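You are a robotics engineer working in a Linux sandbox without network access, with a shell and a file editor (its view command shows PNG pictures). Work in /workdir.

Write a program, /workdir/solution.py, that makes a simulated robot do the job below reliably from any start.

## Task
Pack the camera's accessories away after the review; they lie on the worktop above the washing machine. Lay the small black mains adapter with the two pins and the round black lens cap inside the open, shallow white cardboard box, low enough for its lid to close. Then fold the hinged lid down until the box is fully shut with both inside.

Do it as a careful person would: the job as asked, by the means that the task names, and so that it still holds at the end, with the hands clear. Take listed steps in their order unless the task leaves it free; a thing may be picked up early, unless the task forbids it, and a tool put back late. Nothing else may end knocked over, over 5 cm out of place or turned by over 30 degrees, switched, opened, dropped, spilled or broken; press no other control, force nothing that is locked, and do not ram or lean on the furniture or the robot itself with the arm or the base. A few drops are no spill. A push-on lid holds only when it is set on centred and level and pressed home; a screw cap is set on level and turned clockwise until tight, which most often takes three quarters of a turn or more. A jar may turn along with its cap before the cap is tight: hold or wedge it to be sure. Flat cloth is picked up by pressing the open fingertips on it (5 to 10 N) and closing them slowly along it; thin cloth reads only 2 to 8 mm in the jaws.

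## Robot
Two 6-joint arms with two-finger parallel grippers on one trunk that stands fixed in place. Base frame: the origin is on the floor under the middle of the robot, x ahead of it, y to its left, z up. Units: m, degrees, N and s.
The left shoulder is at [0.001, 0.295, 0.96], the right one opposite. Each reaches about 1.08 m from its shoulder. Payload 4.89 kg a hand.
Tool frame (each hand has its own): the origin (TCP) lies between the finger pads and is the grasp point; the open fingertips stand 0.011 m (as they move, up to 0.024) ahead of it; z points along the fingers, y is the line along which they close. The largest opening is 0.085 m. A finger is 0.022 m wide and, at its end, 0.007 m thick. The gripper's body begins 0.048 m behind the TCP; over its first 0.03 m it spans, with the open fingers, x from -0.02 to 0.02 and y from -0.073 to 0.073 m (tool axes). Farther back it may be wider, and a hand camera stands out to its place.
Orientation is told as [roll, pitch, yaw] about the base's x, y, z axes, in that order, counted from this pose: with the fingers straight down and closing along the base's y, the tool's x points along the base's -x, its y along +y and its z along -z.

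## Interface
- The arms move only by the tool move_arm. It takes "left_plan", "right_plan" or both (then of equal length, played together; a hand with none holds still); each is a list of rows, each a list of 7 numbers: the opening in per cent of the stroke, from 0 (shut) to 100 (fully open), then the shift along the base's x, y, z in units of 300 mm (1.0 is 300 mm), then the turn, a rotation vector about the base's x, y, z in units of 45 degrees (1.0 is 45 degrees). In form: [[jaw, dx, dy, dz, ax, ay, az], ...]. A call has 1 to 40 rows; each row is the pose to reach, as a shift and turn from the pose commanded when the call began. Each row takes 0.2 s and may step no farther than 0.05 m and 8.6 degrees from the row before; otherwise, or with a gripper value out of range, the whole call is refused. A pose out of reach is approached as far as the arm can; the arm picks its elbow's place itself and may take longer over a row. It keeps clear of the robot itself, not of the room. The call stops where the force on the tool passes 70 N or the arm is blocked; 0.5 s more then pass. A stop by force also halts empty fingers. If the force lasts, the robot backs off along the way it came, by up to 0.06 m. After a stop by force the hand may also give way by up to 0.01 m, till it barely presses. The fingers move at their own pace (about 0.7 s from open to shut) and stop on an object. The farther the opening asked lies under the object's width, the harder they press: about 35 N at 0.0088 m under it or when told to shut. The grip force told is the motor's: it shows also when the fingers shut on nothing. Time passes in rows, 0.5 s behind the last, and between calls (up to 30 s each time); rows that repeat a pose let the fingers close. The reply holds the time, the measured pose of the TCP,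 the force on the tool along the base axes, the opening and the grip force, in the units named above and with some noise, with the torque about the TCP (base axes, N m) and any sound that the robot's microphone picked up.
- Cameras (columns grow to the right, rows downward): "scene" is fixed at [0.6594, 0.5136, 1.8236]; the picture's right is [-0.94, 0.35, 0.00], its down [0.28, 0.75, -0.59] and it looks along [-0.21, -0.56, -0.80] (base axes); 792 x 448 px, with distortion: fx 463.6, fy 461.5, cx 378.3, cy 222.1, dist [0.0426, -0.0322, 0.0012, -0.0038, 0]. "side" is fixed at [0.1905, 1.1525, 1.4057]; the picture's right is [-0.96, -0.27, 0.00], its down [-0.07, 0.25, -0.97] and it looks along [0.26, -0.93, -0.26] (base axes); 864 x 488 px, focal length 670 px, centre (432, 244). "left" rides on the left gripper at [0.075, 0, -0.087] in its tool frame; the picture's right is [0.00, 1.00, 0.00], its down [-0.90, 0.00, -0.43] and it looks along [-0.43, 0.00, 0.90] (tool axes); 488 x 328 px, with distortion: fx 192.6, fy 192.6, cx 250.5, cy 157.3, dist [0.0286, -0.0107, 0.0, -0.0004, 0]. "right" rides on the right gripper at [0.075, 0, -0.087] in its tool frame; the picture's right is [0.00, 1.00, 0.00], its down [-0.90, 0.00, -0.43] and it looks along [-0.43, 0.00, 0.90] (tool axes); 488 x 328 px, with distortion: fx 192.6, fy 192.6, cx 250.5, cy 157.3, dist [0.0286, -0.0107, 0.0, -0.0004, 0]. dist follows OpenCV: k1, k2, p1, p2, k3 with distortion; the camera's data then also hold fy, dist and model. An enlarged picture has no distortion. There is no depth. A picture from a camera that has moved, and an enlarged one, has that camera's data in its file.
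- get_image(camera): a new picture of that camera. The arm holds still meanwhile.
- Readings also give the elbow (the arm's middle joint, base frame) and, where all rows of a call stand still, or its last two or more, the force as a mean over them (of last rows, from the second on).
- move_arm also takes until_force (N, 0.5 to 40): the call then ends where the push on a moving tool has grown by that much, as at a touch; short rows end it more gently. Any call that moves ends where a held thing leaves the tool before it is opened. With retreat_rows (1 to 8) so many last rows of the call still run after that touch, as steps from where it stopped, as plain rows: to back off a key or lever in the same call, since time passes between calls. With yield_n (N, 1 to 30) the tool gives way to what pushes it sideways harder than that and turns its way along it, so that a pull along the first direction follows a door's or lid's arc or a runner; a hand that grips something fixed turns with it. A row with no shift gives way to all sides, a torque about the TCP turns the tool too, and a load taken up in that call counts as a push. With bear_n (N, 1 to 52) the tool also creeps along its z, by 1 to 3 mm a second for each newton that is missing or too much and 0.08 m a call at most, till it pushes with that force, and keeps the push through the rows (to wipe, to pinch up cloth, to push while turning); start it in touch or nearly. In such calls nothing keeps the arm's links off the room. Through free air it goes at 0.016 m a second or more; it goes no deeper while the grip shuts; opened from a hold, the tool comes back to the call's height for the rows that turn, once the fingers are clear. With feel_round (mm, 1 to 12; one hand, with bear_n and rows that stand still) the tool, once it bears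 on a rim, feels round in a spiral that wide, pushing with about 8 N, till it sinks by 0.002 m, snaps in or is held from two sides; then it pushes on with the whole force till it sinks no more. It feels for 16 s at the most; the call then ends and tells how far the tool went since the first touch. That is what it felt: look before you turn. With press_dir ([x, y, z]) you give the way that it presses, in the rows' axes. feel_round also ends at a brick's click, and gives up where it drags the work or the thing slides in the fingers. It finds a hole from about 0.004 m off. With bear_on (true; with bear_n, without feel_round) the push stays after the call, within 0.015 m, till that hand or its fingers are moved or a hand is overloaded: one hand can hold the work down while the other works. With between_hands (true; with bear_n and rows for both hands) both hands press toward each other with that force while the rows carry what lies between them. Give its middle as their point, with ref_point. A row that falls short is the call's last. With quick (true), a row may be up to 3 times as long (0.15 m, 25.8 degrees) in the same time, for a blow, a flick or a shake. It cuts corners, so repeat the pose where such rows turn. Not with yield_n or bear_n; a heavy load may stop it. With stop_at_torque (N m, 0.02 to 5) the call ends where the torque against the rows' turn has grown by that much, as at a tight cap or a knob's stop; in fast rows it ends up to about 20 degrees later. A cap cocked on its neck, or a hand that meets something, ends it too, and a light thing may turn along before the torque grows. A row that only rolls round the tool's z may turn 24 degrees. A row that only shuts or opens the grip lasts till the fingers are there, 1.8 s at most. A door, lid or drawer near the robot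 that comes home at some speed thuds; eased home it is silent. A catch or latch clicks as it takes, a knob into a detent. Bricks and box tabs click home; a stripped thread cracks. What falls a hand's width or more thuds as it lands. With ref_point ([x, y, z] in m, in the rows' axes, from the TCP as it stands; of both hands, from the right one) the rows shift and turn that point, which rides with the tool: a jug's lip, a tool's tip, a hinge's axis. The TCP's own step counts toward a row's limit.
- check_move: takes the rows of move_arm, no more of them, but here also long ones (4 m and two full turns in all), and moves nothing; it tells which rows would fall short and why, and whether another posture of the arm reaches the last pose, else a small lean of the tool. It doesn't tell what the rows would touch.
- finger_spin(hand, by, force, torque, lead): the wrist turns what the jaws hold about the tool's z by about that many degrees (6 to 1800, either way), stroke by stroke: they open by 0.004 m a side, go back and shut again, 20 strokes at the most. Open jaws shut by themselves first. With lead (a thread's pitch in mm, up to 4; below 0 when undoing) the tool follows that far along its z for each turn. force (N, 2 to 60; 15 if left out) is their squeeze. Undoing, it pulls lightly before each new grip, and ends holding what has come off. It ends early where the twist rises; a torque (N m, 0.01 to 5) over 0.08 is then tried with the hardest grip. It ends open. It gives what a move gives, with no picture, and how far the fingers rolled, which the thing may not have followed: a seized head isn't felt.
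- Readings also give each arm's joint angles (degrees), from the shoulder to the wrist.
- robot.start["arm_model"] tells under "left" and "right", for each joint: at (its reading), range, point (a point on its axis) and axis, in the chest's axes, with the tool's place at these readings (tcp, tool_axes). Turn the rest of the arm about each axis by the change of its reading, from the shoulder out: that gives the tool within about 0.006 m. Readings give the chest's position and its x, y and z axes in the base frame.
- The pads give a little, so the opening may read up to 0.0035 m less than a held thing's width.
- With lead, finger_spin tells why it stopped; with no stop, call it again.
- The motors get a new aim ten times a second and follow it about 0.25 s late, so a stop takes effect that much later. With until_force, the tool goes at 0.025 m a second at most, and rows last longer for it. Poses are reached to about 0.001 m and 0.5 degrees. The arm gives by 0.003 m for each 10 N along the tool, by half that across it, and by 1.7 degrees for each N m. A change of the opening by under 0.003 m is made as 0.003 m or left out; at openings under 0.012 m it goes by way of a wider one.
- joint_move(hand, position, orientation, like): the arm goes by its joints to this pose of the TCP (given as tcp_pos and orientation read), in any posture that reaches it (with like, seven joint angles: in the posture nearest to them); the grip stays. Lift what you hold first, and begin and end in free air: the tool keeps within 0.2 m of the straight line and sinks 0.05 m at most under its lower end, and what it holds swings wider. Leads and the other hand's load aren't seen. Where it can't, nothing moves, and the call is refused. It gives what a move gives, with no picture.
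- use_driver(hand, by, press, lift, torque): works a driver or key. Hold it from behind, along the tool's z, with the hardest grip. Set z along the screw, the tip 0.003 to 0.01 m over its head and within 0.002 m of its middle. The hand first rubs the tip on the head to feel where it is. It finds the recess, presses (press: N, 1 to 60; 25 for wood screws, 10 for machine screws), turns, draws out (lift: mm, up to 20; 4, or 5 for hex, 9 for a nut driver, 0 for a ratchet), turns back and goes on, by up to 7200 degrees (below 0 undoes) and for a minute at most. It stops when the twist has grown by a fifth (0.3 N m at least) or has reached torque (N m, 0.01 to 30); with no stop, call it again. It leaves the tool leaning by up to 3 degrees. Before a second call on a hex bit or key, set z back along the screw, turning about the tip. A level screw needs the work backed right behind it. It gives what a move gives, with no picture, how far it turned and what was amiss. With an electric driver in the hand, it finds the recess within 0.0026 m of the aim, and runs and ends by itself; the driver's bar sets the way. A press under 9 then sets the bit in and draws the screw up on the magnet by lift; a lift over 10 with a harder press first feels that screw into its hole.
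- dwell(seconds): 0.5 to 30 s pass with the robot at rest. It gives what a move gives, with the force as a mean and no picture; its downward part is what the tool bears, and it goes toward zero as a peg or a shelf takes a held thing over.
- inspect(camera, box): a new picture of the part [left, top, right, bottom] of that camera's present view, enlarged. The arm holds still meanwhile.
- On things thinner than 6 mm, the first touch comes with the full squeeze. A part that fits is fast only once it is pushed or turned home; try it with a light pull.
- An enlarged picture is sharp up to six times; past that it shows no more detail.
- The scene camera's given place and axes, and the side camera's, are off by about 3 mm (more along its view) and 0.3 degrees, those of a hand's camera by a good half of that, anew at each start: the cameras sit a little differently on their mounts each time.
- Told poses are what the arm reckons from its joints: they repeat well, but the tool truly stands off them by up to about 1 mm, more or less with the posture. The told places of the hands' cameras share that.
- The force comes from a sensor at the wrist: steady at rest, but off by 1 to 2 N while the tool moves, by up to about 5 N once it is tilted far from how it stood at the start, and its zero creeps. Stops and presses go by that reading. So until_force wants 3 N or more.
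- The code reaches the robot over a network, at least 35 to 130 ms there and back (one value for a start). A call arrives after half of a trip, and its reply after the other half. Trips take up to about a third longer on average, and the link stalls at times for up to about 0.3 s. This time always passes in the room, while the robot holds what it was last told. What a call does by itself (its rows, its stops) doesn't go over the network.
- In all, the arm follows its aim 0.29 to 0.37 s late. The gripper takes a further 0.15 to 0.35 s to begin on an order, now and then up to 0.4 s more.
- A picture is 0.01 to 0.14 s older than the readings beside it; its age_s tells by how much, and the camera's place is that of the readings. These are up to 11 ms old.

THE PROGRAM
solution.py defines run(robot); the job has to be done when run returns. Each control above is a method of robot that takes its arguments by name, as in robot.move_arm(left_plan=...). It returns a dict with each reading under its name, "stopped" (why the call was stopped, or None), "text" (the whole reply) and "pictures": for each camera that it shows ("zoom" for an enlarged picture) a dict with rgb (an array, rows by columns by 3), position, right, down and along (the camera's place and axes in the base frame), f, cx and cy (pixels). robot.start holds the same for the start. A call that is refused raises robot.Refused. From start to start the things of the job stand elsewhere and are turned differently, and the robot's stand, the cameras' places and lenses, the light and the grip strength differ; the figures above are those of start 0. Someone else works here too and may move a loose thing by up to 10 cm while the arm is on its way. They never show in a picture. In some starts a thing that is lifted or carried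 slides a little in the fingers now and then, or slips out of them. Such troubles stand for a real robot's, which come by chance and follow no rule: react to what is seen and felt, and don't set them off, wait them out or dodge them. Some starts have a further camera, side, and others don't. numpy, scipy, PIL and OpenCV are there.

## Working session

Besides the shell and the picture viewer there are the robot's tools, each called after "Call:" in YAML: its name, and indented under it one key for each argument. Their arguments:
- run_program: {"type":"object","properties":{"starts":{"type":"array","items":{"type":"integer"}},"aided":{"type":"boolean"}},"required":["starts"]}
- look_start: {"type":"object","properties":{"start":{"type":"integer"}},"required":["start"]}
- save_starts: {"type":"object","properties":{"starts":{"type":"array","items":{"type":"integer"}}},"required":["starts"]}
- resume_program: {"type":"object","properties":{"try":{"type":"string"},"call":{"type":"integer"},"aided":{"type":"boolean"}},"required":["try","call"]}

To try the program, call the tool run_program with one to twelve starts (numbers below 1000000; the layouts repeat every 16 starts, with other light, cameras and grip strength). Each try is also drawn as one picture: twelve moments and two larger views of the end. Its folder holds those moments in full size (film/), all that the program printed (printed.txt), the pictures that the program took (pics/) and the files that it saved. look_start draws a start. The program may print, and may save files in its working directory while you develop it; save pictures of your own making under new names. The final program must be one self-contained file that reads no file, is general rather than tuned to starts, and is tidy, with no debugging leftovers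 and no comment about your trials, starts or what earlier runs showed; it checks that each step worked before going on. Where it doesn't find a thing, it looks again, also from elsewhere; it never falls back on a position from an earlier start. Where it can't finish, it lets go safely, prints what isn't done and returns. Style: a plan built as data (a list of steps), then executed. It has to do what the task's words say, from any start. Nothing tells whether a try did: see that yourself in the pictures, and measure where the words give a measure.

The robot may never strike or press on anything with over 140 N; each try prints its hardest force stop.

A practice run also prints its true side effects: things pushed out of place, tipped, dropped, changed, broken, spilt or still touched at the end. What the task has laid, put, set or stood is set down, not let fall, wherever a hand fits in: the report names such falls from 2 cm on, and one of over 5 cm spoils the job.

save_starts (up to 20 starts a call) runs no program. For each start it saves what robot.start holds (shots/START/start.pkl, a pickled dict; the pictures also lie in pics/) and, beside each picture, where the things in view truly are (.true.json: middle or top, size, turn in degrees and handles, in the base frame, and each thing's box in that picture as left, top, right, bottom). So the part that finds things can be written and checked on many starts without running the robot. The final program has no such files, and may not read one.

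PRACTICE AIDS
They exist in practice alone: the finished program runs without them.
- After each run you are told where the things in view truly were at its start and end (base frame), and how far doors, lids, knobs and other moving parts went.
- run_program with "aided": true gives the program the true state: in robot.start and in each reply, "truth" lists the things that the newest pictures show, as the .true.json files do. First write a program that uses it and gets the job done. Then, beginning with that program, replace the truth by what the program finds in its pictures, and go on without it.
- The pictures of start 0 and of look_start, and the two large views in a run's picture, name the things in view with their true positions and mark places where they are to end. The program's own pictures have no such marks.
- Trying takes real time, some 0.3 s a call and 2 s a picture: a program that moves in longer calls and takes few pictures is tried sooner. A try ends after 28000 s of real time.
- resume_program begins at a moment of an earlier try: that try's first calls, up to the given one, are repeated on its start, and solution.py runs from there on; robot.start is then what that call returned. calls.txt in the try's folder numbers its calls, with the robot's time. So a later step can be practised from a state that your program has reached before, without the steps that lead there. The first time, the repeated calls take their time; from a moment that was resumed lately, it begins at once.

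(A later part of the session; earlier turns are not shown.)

View /workdir/m1.png

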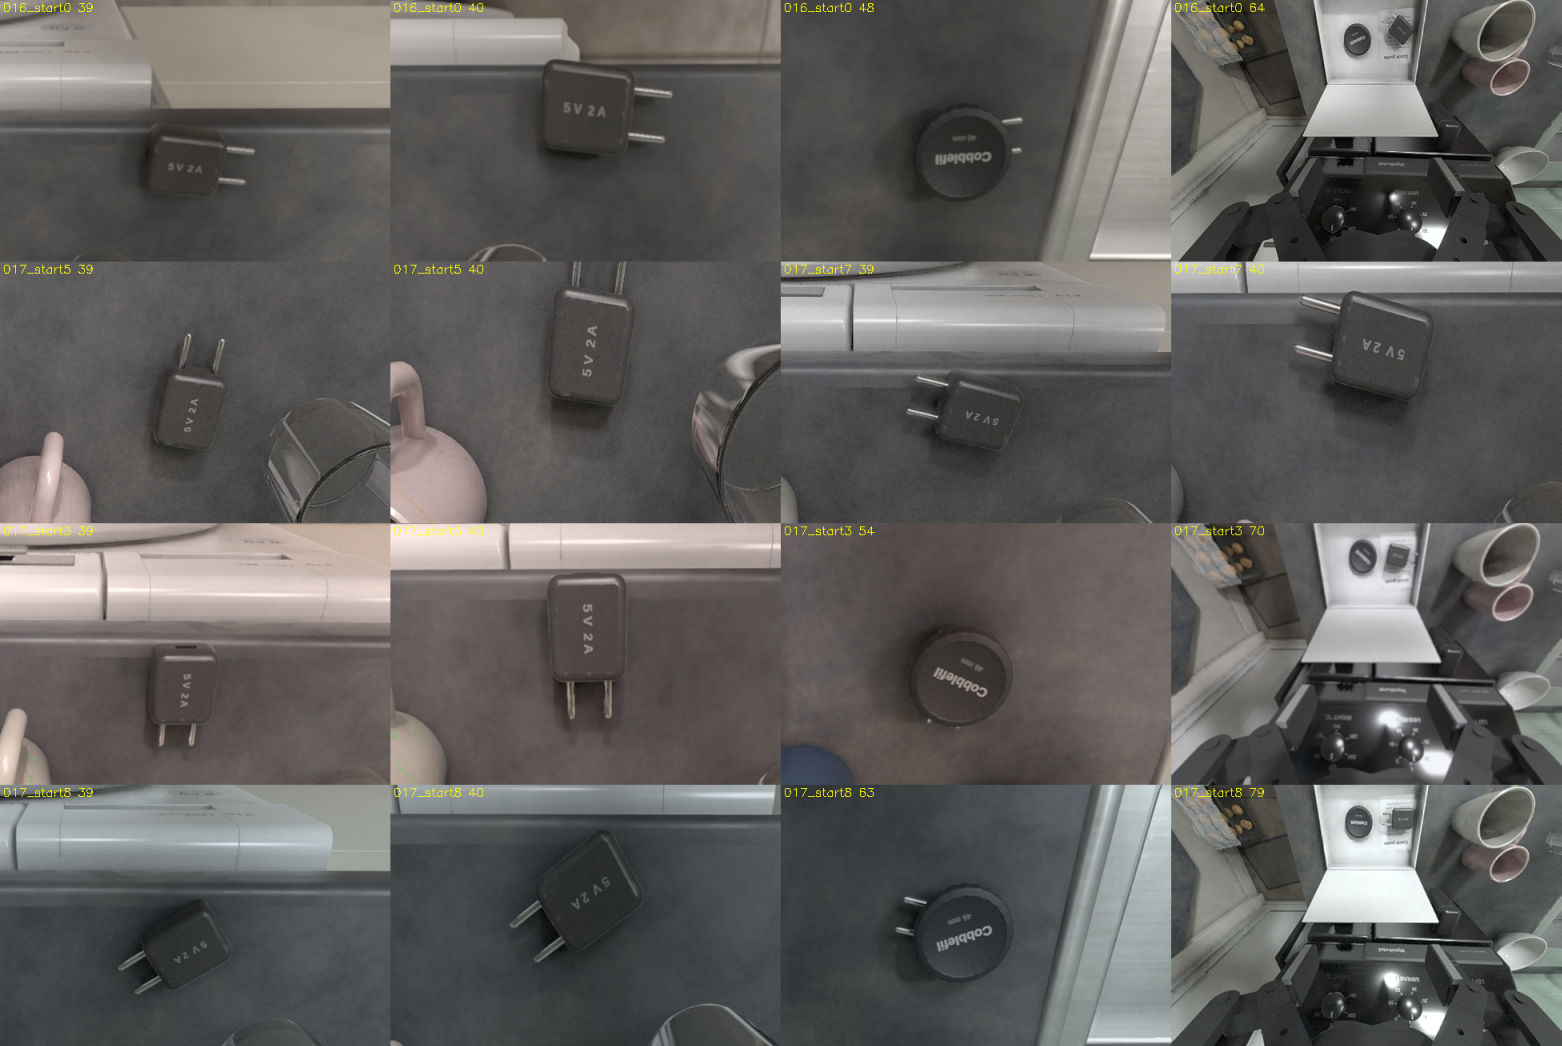

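```bash
cd /workdir && cat mk.sh && wc -l src/*.py && cat src/a_head.py src/b_see.py
```

```text
#!/bin/bash
cd /workdir
if [ "$1" = final ]; then cat src/[a-y]_*.py | grep -v 'DEBUG' > solution.py; else cat src/[a-y]_*.py dev/suffix.py > solution.py; fi
python -m py_compile solution.py && wc -l solution.py
  210 src/a_head.py
  141 src/b_see.py
  260 src/c_plan.py
   75 src/d_hand.py
  348 src/e_job.py
 1034 total
"""Pack a mains adapter and a lens cap into an open box and fold its lid shut.

Both hand cameras survey the worktop, and the edges in their pictures are triangulated into a
map of what stands on it. The left hand carries the things along routes planned in that map.
The cap is so thin that the fingertips barely hold it, so it is first rested on the adapter,
where the fingers can reach down past its rim. The right hand then eases the lid down.

Lengths are in metres, angles in degrees, places in the robot's base frame. A pose is the TCP's
x, y, z, roll, pitch and yaw.
"""
from collections import Counter
from dataclasses import dataclass, replace
from functools import cache, partial
from itertools import product
from typing import Callable

import cv2
import numpy as np
from scipy import ndimage, sparse
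from scipy.sparse.csgraph import dijkstra
from scipy.spatial import cKDTree
from scipy.spatial.transform import Rotation

WORKTOP = 0.90
WORK_AREA = ((0.38, 1.08), (-0.44, 0.56))

BOX_HALF = np.array([0.088, 0.102])  # from the middle to the hinge side, and along the hinge
BOX_WALL = 0.003
BOX_FLOOR = 0.003
BOX_RIM = 0.037
HINGE_HEIGHT = 0.039
LID_LENGTH = 0.176
SHUT_HEIGHT = 0.041

STROKE = 0.085
FINGER_HALF_WIDTH = 0.011
WRIST_BEHIND_TCP = 0.242
FINGERS_DOWN = np.diag([-1.0, 1.0, -1.0])
UP = np.array([0.0, 0.0, 1.0])


class Trouble(Exception):
    """A step could not be completed."""


# ---------------------------------------------------------------- shapes

def turn(axis, degrees):
    return Rotation.from_euler(axis, degrees, degrees=True).as_matrix()


def tool_axes(pose):
    return turn("xyz", pose[3:]) @ FINGERS_DOWN


def raised(pose, height):
    return pose + np.r_[UP * height, 0, 0, 0]


def block(x, y, z, spacing=0.004):
    """Points on the surface of a cuboid with these three ranges."""
    ticks = [np.linspace(lo, hi, int(np.ceil(abs(hi - lo) / spacing)) + 1) for lo, hi in (x, y, z)]
    grid = np.stack(np.meshgrid(*ticks, indexing="ij"), -1)
    skin = np.ones(grid.shape[:3], bool)
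    skin[1:-1, 1:-1, 1:-1] = False
    return grid[skin]


def contour(half_x, half_y, corner, height, middle=(0.0, 0.0)):
    """Points round a level rounded rectangle, and their outward normals."""
    angle = np.radians(np.arange(0.5, 360, 1.0))
    ring = np.sign([np.cos(angle), np.sin(angle)]).T * [half_x - corner, half_y - corner]
    ring = ring + corner * np.c_[np.cos(angle), np.sin(angle)]
    ring = np.vstack([ring, ring[:1]])
    run = np.r_[0, np.cumsum(np.linalg.norm(np.diff(ring, axis=0), axis=1))]
    even = np.linspace(0, run[-1], int(run[-1] / 0.001), endpoint=False)
    points = np.stack([np.interp(even, run, ring[:, axis]) for axis in (0, 1)], -1)
    normals = (np.roll(points, -1, 0) - np.roll(points, 1, 0)) @ [[0, -1], [1, 0]]
    normals /= np.linalg.norm(normals, axis=1, keepdims=True)
    return np.c_[points + middle, np.full(len(points), height)], normals


def circle(radius, height):
    return contour(radius, radius, radius, height)


@dataclass(frozen=True)
class Place:
    """Where something stands, its underside `level` above the worktop, and how surely it was seen."""
    x: float
    y: float
    yaw: float
    level: float = 0.0
    certainty: float = 0.0

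    @property
    def foot(self):
        return np.array([self.x, self.y, WORKTOP + self.level])

    def to_base(self, points):
        return np.asarray(points) @ turn("z", self.yaw).T + self.foot

    def to_own(self, points):
        return (np.asarray(points) - self.foot) @ turn("z", self.yaw)

    def distance(self, points):
        return np.linalg.norm((points - self.foot)[..., :2], axis=-1)


class Pattern:
    """How a thing looks from above: contours, each weighted by how it brightens outward.

    The weights are scaled so that a match of `convincing` gives a certainty of one.
    """

    def __init__(self, convincing, *strokes, level=0.0):
        slopes = np.vstack([weight * normals for (_, normals), weight in strokes])
        self.slopes = slopes / np.linalg.norm(slopes, axis=1).sum() / convincing
        self.points, self.level = np.vstack([points for (points, _), _ in strokes]), level
        self.radius = np.linalg.norm(self.points[:, :2], axis=1).max()


@dataclass(frozen=True, eq=False)
class Thing:
    """A thing to pack, in its own frame: the origin is under the part that the fingers hold."""
    name: str
    width: float
    height: float
    is_round: bool
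    surface: np.ndarray
    loose: tuple
    boxed: tuple
    slot: tuple  # its preferred place in the box


ADAPTER = Thing(
    name="mains adapter", width=0.036, height=0.024, is_round=False, slot=(-0.02, 0.05),
    surface=np.vstack([block((-0.022, 0.022), (-0.018, 0.018), (0.0, 0.024)),
                       block((0.022, 0.04), (-0.012, 0.012), (0.01, 0.014))]),
    loose=(Pattern(0.15, (contour(0.0195, 0.0165, 0.004, 0.022), -0.7),
                   (contour(0.0225, 0.0195, 0.005, 0.012), 0.7),
                   (contour(0.011, 0.003, 0.002, 0.024), -1.0),
                   (contour(0.009, 0.0018, 0.0018, 0.012, (0.03, 0.0095)), -1.5),
                   (contour(0.009, 0.0018, 0.0018, 0.012, (0.03, -0.0095)), -1.5),
                   (contour(0.029, 0.026, 0.01, 0.0), 0.3)),),
    boxed=(Pattern(0.3, (contour(0.0215, 0.018, 0.003, 0.022), 1.0),
                   (contour(0.0215, 0.018, 0.003, 0.002), 1.0), level=BOX_FLOOR),))

CAP = Thing(
    name="lens cap", width=0.059, height=0.009, is_round=True, slot=(-0.02, -0.04),
    surface=np.vstack([circle(radius, height)[0][::3] for radius in (0.01, 0.02, 0.0295) for height in (0.0, 0.009)]),
    loose=tuple(Pattern(0.18, (circle(0.0315, 0.001), 1.0), (circle(0.0285, 0.005), -0.6),
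                        (circle(0.0255, 0.01), 0.6), level=level) for level in (0.0, ADAPTER.height)),
    boxed=(Pattern(0.4, (circle(0.0295, 0.005), 1.0), level=BOX_FLOOR),))


def rim_pattern():
    """The white walls, lighter than the dark worktop and than the shade behind the front wall."""
    def facing(axis, signs, offset, height):
        points, normals = contour(*(BOX_HALF + offset), 0.001, height)
        chosen = np.isin(np.rint(normals[:, axis]), signs)
        return points[chosen], normals[chosen]

    return Pattern(0.25, (facing(0, [-1], -BOX_WALL, BOX_RIM), 1.0), (facing(0, [-1], 0.0, 0.0), -0.7),
                   (facing(1, [-1, 1], 0.002, BOX_RIM), -1.0))


def lid_edge(angle):
    """The middle of the lid's free edge in the box's frame, whose x points to the hinge."""
    angle = np.radians(angle)
    return np.array([BOX_HALF[0] - LID_LENGTH * np.cos(angle), 0.0, HINGE_HEIGHT + LID_LENGTH * np.sin(angle)])


def box_surface(lid_angle):
    """Points on the walls and the lid in the box's frame."""
    walls = [contour(*(BOX_HALF - inset), 0.001, BOX_RIM)[0] for inset in (0.0, BOX_WALL)]
    spine = np.linspace([BOX_HALF[0], 0.0, HINGE_HEIGHT], lid_edge(lid_angle), 60)
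    lid = spine[:, None] + block((-0.002, 0.002), (-BOX_HALF[1], BOX_HALF[1]), (0.0, 0.0))
    return np.vstack(walls + [lid.reshape(-1, 3)])


def within_box(box, points, margin=0.0):
    return (np.abs(box.to_own(points)[..., :2]) < BOX_HALF + margin).all(-1)


def tip_length(opening):
    """How far the fingertips stand ahead of the TCP; the linkage lengthens as it shuts."""
    return np.sqrt(0.0571 ** 2 - (opening / 2 - 0.0054) ** 2) - 0.0325


@cache
def gripper_surface(opening):
    """Points on the fingers, their links, the body, the camera and the wrist in the tool frame."""
    half, tip = opening / 2, tip_length(opening)
    link = block((-0.014, 0.014), (-0.012, 0.0), (-0.093, tip - 0.042), 0.006)
    link[:, 1] += np.interp(link[:, 2], [-0.085, tip - 0.042], [0.07, half + 0.033])
    finger = np.vstack([block((-FINGER_HALF_WIDTH, FINGER_HALF_WIDTH), (half, half + 0.007), (tip - 0.04, tip)),
                        block((-0.008, 0.008), (half + 0.007, half + 0.014), (tip - 0.04, tip - 0.006), 0.007),
                        block((-0.02, 0.02), (half, half + 0.014), (tip - 0.055, tip - 0.04), 0.007),
                        link])
    wrist = [circle(0.04, z)[0][::10] for z in np.arange(-0.095, -0.3, -0.012)]
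    return np.vstack([finger, finger * [1, -1, 1], *wrist,
                      block((-0.02, 0.02), (-0.043, 0.043), (-0.095, -0.048), 0.01),
                      block((0.04, 0.098), (-0.016, 0.016), (-0.118, -0.081), 0.008),
                      block((-0.056, -0.02), (-0.016, 0.016), (-0.122, -0.078), 0.008)])


def gripper_at(pose, opening):
    return pose[:3] + gripper_surface(opening) @ tool_axes(pose).T


# ---------------------------------------------------------------- seeing

class Grid:
    """A level raster over a range of x (rows) and a range of y (columns)."""

    def __init__(self, x, y, cell):
        self.corner, self.cell = np.array([x[0], y[0]]), cell
        self.shape = (int(round((x[1] - x[0]) / cell)) + 1, int(round((y[1] - y[0]) / cell)) + 1)

    @classmethod
    def around(cls, place, radius, cell):
        return cls((place.x - radius, place.x + radius), (place.y - radius, place.y + radius), cell)

    def cells(self, points):
        """The rows and columns of those points that lie on the grid, and which points they are."""
        index = np.rint((points[:, :2] - self.corner) / self.cell).astype(int)
        inside = (index >= 0).all(1) & (index < self.shape).all(1)
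        return tuple(index[inside].T), inside

    def points(self):
        flat = self.corner + self.cell * np.moveaxis(np.indices(self.shape), 0, -1)
        return np.dstack([flat, np.full(self.shape, WORKTOP)])


class View:
    """An enlarged (hence undistorted) picture, reduced to the level direction in which it brightens.

    That direction is the same from every standpoint for a level edge, so views add up where such
    an edge truly is and cancel elsewhere.
    """

    def __init__(self, picture, gripper):
        self.position = np.array(picture["position"])
        lens = np.array([[picture["f"], 0, picture["cx"]], [0, picture["f"], picture["cy"]], [0, 0, 1]])
        self.to_pixels = lens @ np.array([picture["right"], picture["down"], picture["along"]])
        grey = cv2.GaussianBlur(picture["rgb"].astype(np.float32).mean(2), (0, 0), 0.8)

        clear = np.ones(grey.shape, np.uint8)
        for u, v, depth in (gripper - self.position) @ self.to_pixels.T:
            if depth > 0.03:
                cv2.circle(clear, (int(u / depth), int(v / depth)), int(picture["f"] * 0.006 / depth), 0, -1)

        tone = np.log(grey + 0.5 * np.median(grey) + 1)
        du, dv = cv2.Sobel(tone, cv2.CV_32F, 1, 0), cv2.Sobel(tone, cv2.CV_32F, 0, 1)
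        contrast = np.hypot(du, dv)
        grain = max(np.percentile(contrast[clear > 0], 35), 0.005)
        nearby = 2 * cv2.GaussianBlur(contrast ** 2, (0, 0), 2.0) + (2 * grain) ** 2
        strength = np.minimum(contrast / np.sqrt(nearby), 1) * clear
        v, u = np.indices(grey.shape)
        normal = np.dstack([du, dv, -du * u - dv * v]) @ self.to_pixels
        heading = np.arctan2(normal[..., 1], normal[..., 0])
        self.field = np.dstack([strength * np.cos(heading), strength * np.sin(heading), clear]).astype(np.float32)

        scaled = [np.clip(20 * d / grain, -2e4, 2e4).astype(np.int16) for d in (du, dv)]
        edge = (cv2.Canny(*scaled, 35, 60, L2gradient=True) > 0) & (clear > 0)
        rays = np.c_[u[edge], v[edge], np.ones(edge.sum())] @ np.linalg.inv(self.to_pixels).T
        falling = rays[:, 2] < -0.2
        self.rays = rays[falling] / -rays[falling, 2:]
        self.headings = np.c_[np.cos(heading[edge]), np.sin(heading[edge])][falling]

    def field_on(self, grid, z):
        x, y = grid.corner - self.position[:2]
        warp = self.to_pixels @ [[0, grid.cell, x], [grid.cell, 0, y], [0, 0, z - self.position[2]]]
        return cv2.warpPerspective(self.field, warp, grid.shape[::-1], flags=cv2.INTER_LINEAR | cv2.WARP_INVERSE_MAP)

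    def field_at(self, points):
        u, v, depth = ((points - self.position) @ self.to_pixels.T).astype(np.float32).T[:, None]
        return cv2.remap(self.field, u / depth, v / depth, cv2.INTER_LINEAR)[0] * (depth.T > 0)


def level_slopes(views, grid, z):
    """The mean direction of brightening at height z; cells that few views show count for less."""
    total = sum(view.field_on(grid, z) for view in views)
    return total[..., :2] / (total[..., 2:] + 0.17 * len(views))


def match(views, pattern, grid, yaws, allowed):
    """The place among the allowed cells where a pattern fits the views best."""
    heights = pattern.points[:, 2]
    layers = {z: level_slopes(views, grid, WORKTOP + pattern.level + z) for z in np.unique(heights)}
    radius = int(pattern.radius / grid.cell) + 2
    best = Place(*grid.corner, 0.0, pattern.level, -1.0)
    for yaw in yaws:
        spin = turn("z", yaw)[:2, :2]
        index = np.rint(pattern.points[:, :2] @ spin.T / grid.cell).astype(int) + radius
        score = 0
        for z, layer in layers.items():
            kernel = np.zeros((2 * radius + 1, 2 * radius + 1, 2), np.float32)
            np.add.at(kernel, tuple(index[heights == z].T), pattern.slopes[heights == z] @ spin.T)
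            for axis in (0, 1):
                score += cv2.filter2D(layer[..., axis], -1, kernel[..., axis], borderType=cv2.BORDER_CONSTANT)
        score = np.where(allowed, score, -1.0)
        cell = np.unravel_index(score.argmax(), score.shape)
        if score[cell] > best.certainty:
            best = Place(*(grid.corner + grid.cell * np.array(cell)), yaw, pattern.level, float(score[cell]))
    return best


def search(views, pattern, grid, yaws, allowed):
    """A coarse match over the grid, then a fine one about the best place."""
    rough = match(views, pattern, grid, yaws, allowed)
    if rough.certainty < 0:
        return rough
    fine = Grid.around(rough, pattern.radius + 0.006, 0.0007)
    spread = np.ptp(yaws[:2]) * np.linspace(-1, 1, 11)
    return match(views, pattern, fine, np.unique(rough.yaw + spread), rough.distance(fine.points()) < 0.005)


def measure_lid(views, box):
    """The lid's angle: the one at which the views agree best on an edge along its free end."""
    def evidence(angle):
        edge = box.to_base(lid_edge(angle) + np.outer(np.linspace(-0.9, 0.9, 60), [0, BOX_HALF[1], 0]))
        total = sum(view.field_at(edge) for view in views)
        return abs(np.mean(total[:, :2] @ turn("z", box.yaw)[:2, 0] / (total[:, 2] + 0.17 * len(views))))

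    return max(np.arange(60.0, 150.0, 0.25), key=evidence)


def edge_cloud(views):
    """Triangulate the pictures' edges: each goes to the height at which the other views agree most."""
    grid = Grid(*WORK_AREA, 0.002)
    origins = np.vstack([np.broadcast_to(view.position, view.rays.shape) for view in views])
    rays, headings = np.vstack([view.rays for view in views]), np.vstack([view.headings for view in views])
    owners = np.concatenate([np.full(len(view.rays), number) for number, view in enumerate(views)])
    agreement, cloud = np.zeros(len(rays)), np.zeros_like(rays)
    for z in WORKTOP + np.arange(-0.1, 0.32, 0.003):
        slopes = level_slopes(views, grid, z)
        sharpness = np.sqrt(cv2.GaussianBlur((slopes ** 2).sum(2), (0, 0), 1.0))
        points = origins + rays * (origins[:, 2:] - z)
        cells, inside = grid.cells(points)
        score = np.zeros(len(rays))
        score[inside] = ((slopes[cells] * headings[inside]).sum(1) + sharpness[cells]) / 2
        better = score > agreement
        agreement[better], cloud[better] = score[better], points[better]
    sure = (agreement > 0.22) & (cloud[:, 2] > WORKTOP + 0.012)
    cloud, owners = cloud[sure], owners[sure]
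    witnesses = sum(np.isfinite(cKDTree(cloud[owners == number]).query(cloud, distance_upper_bound=0.003)[0])
                    for number in np.unique(owners))
    return cloud[witnesses >= len(views) / 4]
```

```bash
cd /workdir && cat src/c_plan.py src/d_hand.py
```

```text
# ---------------------------------------------------------------- planning

VOXEL = 0.004
STRIDE = 2  # voxels between the places of a route
CELL = STRIDE * VOXEL
LEVELS = (0.014, 0.038, 0.075, 0.17)  # heights at which a thing's underside travels
LEVEL_RISKS = (0.1, 0.6, 4.0, 5.0)
LEANS = (0, -10, 10, -25, 25, -40, 40)
YAW_RANGE = (-150, 120)
YAW_STEP = 15
TURN_LENGTH = 0.04  # the travel that counts the same as one step of yaw
LONGEST_STEP = 0.048
JAW_PLAY = 0.012
TIP_GAP = 0.0015
OVERHANG = 0.015  # how far the fingertips may reach below a thing that rests on another
LEAST_CLEARANCE = 0.005
FULL_STRETCH = 0.805


def crowding(clearance):
    return np.exp((0.02 - clearance) / 0.004)


def arm_stretch(tcp, along, side):
    """The span that upper arm and forearm must make, and the level way out from the shoulder."""
    wrist = tcp - WRIST_BEHIND_TCP * along - [0.06, 0.42 if side == "left" else -0.42, 0.96]
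    radius = np.linalg.norm(wrist[..., :2], axis=-1)
    in_plane = np.sqrt(np.maximum(radius ** 2 - 0.127 ** 2, 0)) - 0.1
    return np.hypot(in_plane, wrist[..., 2]), wrist * [1, 1, 0] / radius[..., None]


def within_reach(pose, side):
    """The pose, drawn toward the shoulder as far as the arm needs."""
    while True:
        stretch, outward = arm_stretch(pose[:3], tool_axes(pose)[:, 2], side)
        if stretch < FULL_STRETCH:
            return pose
        pose = pose - np.r_[0.002 * outward, 0, 0, 0]


def subdivide(poses, step, swing=7.5):
    """The way from the first pose through the others, in steps no longer than these."""
    way = []
    for here, there in zip(poses, poses[1:]):
        gap = there - here
        count = int(np.ceil(max(np.linalg.norm(gap[:3]) / step, np.linalg.norm(gap[3:]) / swing, 1) - 1e-6))
        way.extend(np.linspace(here, there, count + 1)[1:])
    return way


class Room:
    """The distance to what stands on the worktop. All below a seen point counts as solid."""

    def __init__(self, points):
        self.grid = Grid(*(np.array(WORK_AREA) + [-0.24, 0.24]), VOXEL)
        cells, inside = self.grid.cells(points)
        heights = np.full(self.grid.shape, -1.0)
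        np.maximum.at(heights, cells, points[inside, 2] - WORKTOP)
        free = VOXEL * (np.arange(96) - 0.5) > heights[..., None]
        self.distance = np.moveaxis(VOXEL * ndimage.distance_transform_edt(free), 2, 0).astype(np.float32)

    def clearance(self, points):
        (rows, columns), inside = self.grid.cells(points)
        layers = np.clip(np.rint((points[inside, 2] - WORKTOP) / VOXEL), 0, len(self.distance) - 1)
        return self.distance[layers.astype(int), rows, columns].min(initial=1.0)

    def free_way(self, start, goal, side):
        """The poses by which an empty hand gets to a goal: straight, or up and round by the front."""
        options = [[start, goal]]
        for rise in (0.0, 0.06):
            top = max(start[2], goal[2]) + rise
            first, last = (raised(pose, top - pose[2]) for pose in (start, goal))
            for back in (0.0, 0.08, 0.16):
                front = [np.r_[min(start[0], goal[0]) - back, pose[1:]] for pose in (first, last)]
                options += [[start, first, last, goal], [start, first, *front, last, goal]]
        ways = [[within_reach(pose, side) for pose in subdivide(option, 0.9 * LONGEST_STEP)] for option in options]
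        clearances = [np.array([self.clearance(gripper_at(pose, STROKE)) for pose in way]) for way in ways]
        best = np.argmin([(1 + crowding(clear - 0.015)).sum() for clear in clearances])
        if clearances[best].min() < min(LEAST_CLEARANCE, self.clearance(gripper_at(start, STROKE))):
            raise Trouble(f"the {side} hand has no clear way")
        return ways[best]


@dataclass(frozen=True)
class Grip:
    """How a thing sits in the left hand. The twist is the thing's yaw less the tool's."""
    thing: Thing
    twist: float
    lean: float
    overhang: float

    def pose(self, foot, yaw):
        """The pose that holds the thing level with its foot at this point."""
        along = tool_axes([0, 0, 0, 0, -self.lean, yaw])[:, 2]
        tip = TIP_GAP + FINGER_HALF_WIDTH * abs(np.sin(np.radians(self.lean))) - self.overhang
        middle = max(self.thing.height / 2, tip)
        ahead = (middle - tip) / -along[2] - tip_length(self.thing.width)
        return np.r_[foot + UP * middle + along * ahead, 0, -self.lean, yaw]


@dataclass(frozen=True)
class Route:
    """One carry: the grip, the thing's places before and after, and the poses in between."""
    grip: Grip
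    start: Place
    way: list
    end: Place

    @property
    def first_pose(self):
        return self.grip.pose(self.start.foot, self.way[0][5])

    @property
    def last_pose(self):
        lift = self.grip.overhang if self.end.level < OVERHANG else 0.0
        return self.grip.pose(self.end.foot + UP * lift, self.way[-1][5])

    def back_from(self, pose):
        passed = np.linalg.norm((np.array(self.way) - pose)[:, :3], axis=1).argmin()
        return Route(self.grip, self.start, self.way[passed::-1], self.start)


class Lattice:
    """Prices per metre over heights, turns, rows and columns.

    A stop on it is a height in metres and the indices of a turn, a row and a column.
    """

    def __init__(self, levels, price):
        self.levels, self.price = levels, price

    def cheapest_path(self, entry, leave):
        """The cost and the stops of the best path, given what entering and leaving at each node costs."""
        node, source = np.arange(self.price.size).reshape(self.price.shape), self.price.size
        neighbours = ((node[1:], node[:-1], np.diff(self.levels).reshape(-1, 1, 1, 1)),
                      (node[:, 1:], node[:, :-1], TURN_LENGTH),
                      (node[..., 1:, :], node[..., :-1, :], CELL), (node[..., 1:], node[..., :-1], CELL),
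                      (node[..., 1:, 1:], node[..., :-1, :-1], np.sqrt(2) * CELL),
                      (node[..., 1:, :-1], node[..., :-1, 1:], np.sqrt(2) * CELL))
        links = [(length * (self.price.flat[one] + self.price.flat[other]) / 2, one, other)
                 for one, other, length in neighbours] + [(entry, np.full_like(node, source), node)]
        costs, *ends = (np.concatenate([link[part][np.isfinite(link[0])] for link in links]) for part in range(3))
        totals, parents = dijkstra(sparse.csr_matrix((costs, ends), shape=(source + 1,) * 2), directed=False,
                                   indices=source, return_predecessors=True)
        totals = totals[:-1] + leave.ravel()
        path = [totals.argmin()]
        while 0 <= parents[path[0]] < source:
            path.insert(0, parents[path[0]])
        heights, *others = np.unravel_index(path, node.shape)
        return totals.min(), np.column_stack([self.levels[heights], *others])

    def leg_cost(self, here, there):
        """The cost of the straight way between two stops, priced by the worst nodes round it."""
        level, spin, row, column = np.linspace(here, there, 80).T
        height = np.interp(level, self.levels, np.arange(len(self.levels))).round(6)
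        prices = [self.price[tuple(np.array([one(height), other(spin), np.rint(row), np.rint(column)], int))]
                  for one, other in product((np.floor, np.ceil), repeat=2)]
        rise, turning, *shift = np.abs(there - here) * [1, TURN_LENGTH, CELL, CELL]
        return max(np.linalg.norm([rise, *shift]), turning) * np.max(prices, axis=0).mean()

    def straighten(self, stops):
        """The stops that remain when straight legs replace whatever costs no less."""
        spent = np.cumsum([0, *map(self.leg_cost, stops, stops[1:])])
        kept = [0]
        while (here := kept[-1]) < len(stops) - 1:
            kept.append(next(n for n in range(len(stops) - 1, here, -1)
                             if self.leg_cost(stops[here], stops[n]) <= 1.02 * (spent[n] - spent[here])))
        return stops[kept]


class Planner:
    """Searches the grips, heights, turns and places by which a thing can be carried.

    Height costs more the nearer it is to the worktop's front, since a thing may slip.
    """

    def __init__(self, room, place, low, high, front):
        self.room, self.place = room, place
        middle = np.rint((place.foot[:2] - room.grid.corner) / VOXEL).astype(int)
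        self.origin, beyond = (np.maximum(span / CELL, 0).astype(int)
                               for span in (place.foot[:2] - low, high - place.foot[:2]))
        self.first, self.last = middle - STRIDE * self.origin, middle + STRIDE * beyond
        self.feet = self.window(room.grid.points())
        self.exposure = 1 + np.exp(np.minimum((front + 0.07 - self.feet[..., 0]) / 0.015, 5))

    def window(self, layer, shift=(0, 0)):
        return layer[tuple(slice(lo, hi + 1, STRIDE) for lo, hi in zip(self.first + shift, self.last + shift))]

    def clearances(self, offsets):
        """The clearance of a body, given about a foot on the worktop, at each place."""
        voxels = np.rint(offsets[np.argsort(offsets[:, 2])] / VOXEL).astype(int)
        underside = voxels[np.unique(voxels[:, 0] * 1000 + voxels[:, 1], return_index=True)[1]]
        least = np.ones(self.feet.shape[:2], np.float32)
        for voxel in underside[underside[:, 2] < len(self.room.distance)]:
            np.minimum(least, self.window(self.room.distance[max(voxel[2], 0)], voxel[:2]), out=least)
        return least

    def strain(self, grip, level, yaw, carrying):
        """A price at each place for how crowded the hand and how stretched the arm would be."""
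        pose = grip.pose(UP * level, yaw)
        body = gripper_at(pose, grip.thing.width + (0 if carrying else JAW_PLAY))
        if carrying:
            body = np.vstack([body, grip.thing.surface @ turn("z", yaw + grip.twist).T + UP * level])
        is_low = body[:, 2] < level + 0.015
        low, high = self.clearances(body[is_low]), self.clearances(body[~is_low])
        tcp = self.feet + pose[:3] + UP * (0 if carrying else LEVELS[2] - level)
        stretch, _ = arm_stretch(tcp, tool_axes(pose)[:, 2], "left")
        price = crowding(low) + crowding(high) + 12 * np.exp((stretch - FULL_STRETCH) / 0.008)
        return np.where((np.minimum(low, high) > LEAST_CLEARANCE) & (stretch < FULL_STRETCH), price, np.inf)

    def route(self, thing, end_level, end_cost, daring=1.0):
        """The cheapest carry. end_cost tells, for a yaw of the thing, what ending at each place costs."""
        end_cost, options = cache(end_cost), []
        for twist, lean in product((0,) if thing.is_round else (0, 180), LEANS[:5] if thing.is_round else LEANS):
            grip = Grip(thing, twist, lean, OVERHANG if self.place.level > OVERHANG else 0.0)
            yaws = np.arange(-180, 180, YAW_STEP) + (0 if thing.is_round else self.place.yaw % YAW_STEP)
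            yaws = yaws[(yaws >= YAW_RANGE[0]) & (yaws <= YAW_RANGE[1])]
            tolls = np.full(len(yaws), np.inf)
            for t, yaw in enumerate(yaws):
                if thing.is_round or abs((yaw + twist - self.place.yaw + 180) % 360 - 180) < 1:
                    price = self.strain(grip, self.place.level, yaw, False)[tuple(self.origin)]
                    tolls[t] = 0.15 * price + 0.5 * (lean / 25) ** 2
            options.append((grip, yaws, tolls))

        least, best = np.inf, None
        for grip, yaws, tolls in sorted(options, key=lambda option: option[2].min()):
            if tolls.min() < least:
                cost, route = self.route_with(grip, yaws, tolls, end_level, end_cost, daring)
                if cost < least:
                    least, best = cost, route
        if best is None:
            raise Trouble(f"there is no clear way to grip and carry the {thing.name}")
        return best

    def route_with(self, grip, yaws, tolls, end_level, end_cost, daring):
        usable = np.array(LEVELS) - grip.overhang > max(self.place.level, end_level) + 0.012
        levels, risks = (np.array(values)[usable].reshape(-1, 1, 1, 1) for values in (LEVELS, LEVEL_RISKS))
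        strains = np.array([[self.strain(grip, level, yaw, True) for yaw in yaws] for level in levels.flat])
        price = 1 + strains + risks * self.exposure / daring
        lattice = Lattice(levels.ravel(), price)

        entry = np.full(price.shape, np.inf)
        entry[(..., *self.origin)] = tolls + ((levels - self.place.level) * price)[(..., *self.origin)]
        leave = (levels - end_level) * price + [
            0.15 * self.strain(grip, end_level, yaw, False) + end_cost((yaw + grip.twist) % 360) for yaw in yaws]
        cost, stops = lattice.cheapest_path(entry, leave)
        if not np.isfinite(cost):
            return cost, None

        stops = lattice.straighten(stops)
        feet = np.c_[self.place.foot[:2] + CELL * (stops[:, 2:] - self.origin), WORKTOP + stops[:, 0]]
        poses = [grip.pose(foot, yaws[int(spin)]) for foot, spin in zip(feet, stops[:, 1])]
        way = poses[:1]
        for n in range(1, len(poses)):
            pace = LONGEST_STEP if stops[n - 1:n + 1, 0].max() > LEVELS[1] else 0.028
            way += subdivide(poses[n - 1:n + 1], pace) + [poses[n]]
        DEBUG.append((grip, cost, np.array([self.room.clearance(gripper_at(p, grip.thing.width)) for p in subdivide(poses[:1] + poses, 0.01)]), tolls[int(stops[0, 1])]))
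        return cost, Route(grip, self.place, way, Place(*feet[-1, :2], poses[-1][5] + grip.twist, end_level))
DEBUG=[]

# ---------------------------------------------------------------- the hands

class Hand:
    """One arm with its gripper and camera. Both hands share the newest readings."""

    def __init__(self, robot, side, readings):
        self.robot, self.side, self.readings = robot, side, readings
        self.aimed_opening = STROKE
        self.lens = readings["pictures"][side]
        axes = tool_axes(self.pose)
        self.camera_offset = (self.lens["position"] - self.pose[:3]) @ axes
        self.camera_axes = np.array([self.lens[name] for name in ("right", "down", "along")]) @ axes

    @property
    def pose(self):
        return np.r_[self.readings[self.side + "_tcp_pos"], self.readings[self.side + "_orientation"]]

    @property
    def opening(self):
        return self.readings[self.side + "_opening"]

    def play(self, start, poses, **options):
        """One call with a row for each pose; returns why it was stopped, if it was."""
        jaw = min(100 * self.aimed_opening / STROKE, 100)
        turns = Rotation.from_matrix([tool_axes(pose) @ tool_axes(start).T for pose in poses]).as_rotvec(degrees=True)
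        rows = np.c_[np.full(len(poses), jaw), (np.array(poses) - start)[:, :3] / 0.3, turns / 45]
        self.readings.update(self.robot.move_arm(**{self.side + "_plan": rows.tolist()}, **options))
        return self.readings["stopped"]

    def follow(self, poses, step=LONGEST_STEP, **options):
        way = [self.pose] + subdivide([self.pose, *poses], step)
        rows = 40 if np.linalg.norm(np.ptp(way, axis=0)[3:]) < 160 else 20  # a rotation vector tells under half a turn
        for first in range(0, len(way) - 1, rows):
            stopped = self.play(way[first], way[first + 1:first + rows + 1], **options)
            if stopped:
                return stopped
        return None

    def move(self, poses, step=LONGEST_STEP, **options):
        """Pass through poses where nothing should be in the way."""
        stopped = self.follow(poses, step, **options)
        if stopped:
            raise Trouble(f"the {self.side} hand was {stopped}")
        if np.linalg.norm((self.pose - poses[-1])[:3]) > 0.01:
            raise Trouble(f"the {self.side} hand could not reach its aim")

    def lower(self, poses, above=0.012, below=0.006):
        """Go down toward the last pose until something is touched; returns by how much too early."""
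        *way, last = poses
        if not self.follow([*way, raised(last, above)], 0.02, until_force=6):
            self.follow([raised(last, -below)], 0.0012, until_force=4)
        return self.pose[2] - last[2]

    def set_opening(self, opening):
        self.aimed_opening = opening
        self.play(self.pose, [self.pose] * 2)

    def viewpoint(self, camera, lean):
        """The pose that puts the camera at this point, looking ahead and down."""
        pose = np.r_[camera, 0, -lean, 0]
        return pose - np.r_[tool_axes(pose) @ self.camera_offset, 0, 0, 0]

    def frame(self, points):
        """The part of the camera's view that shows these points."""
        seen = ((points - self.pose[:3]) @ tool_axes(self.pose) - self.camera_offset) @ self.camera_axes.T
        pixels = self.lens["f"] * seen[:, :2] / np.maximum(seen[:, 2:], 0.05) + [self.lens["cx"], self.lens["cy"]]
        return np.r_[pixels.min(0), pixels.max(0)] / np.tile(self.lens["rgb"].shape[1::-1], 2)

    def view(self, part):
        """An enlarged picture of a part of the view, given in fractions of its width and height."""
        box = np.clip(part, 0, 1) * np.tile(np.subtract(self.lens["rgb"].shape[1::-1], 1), 2)
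        reply = self.robot.inspect(camera=self.side, box=[int(value) for value in box])
        return View(reply["pictures"]["zoom"], gripper_at(self.pose, round(min(self.opening, STROKE), 3)))
```

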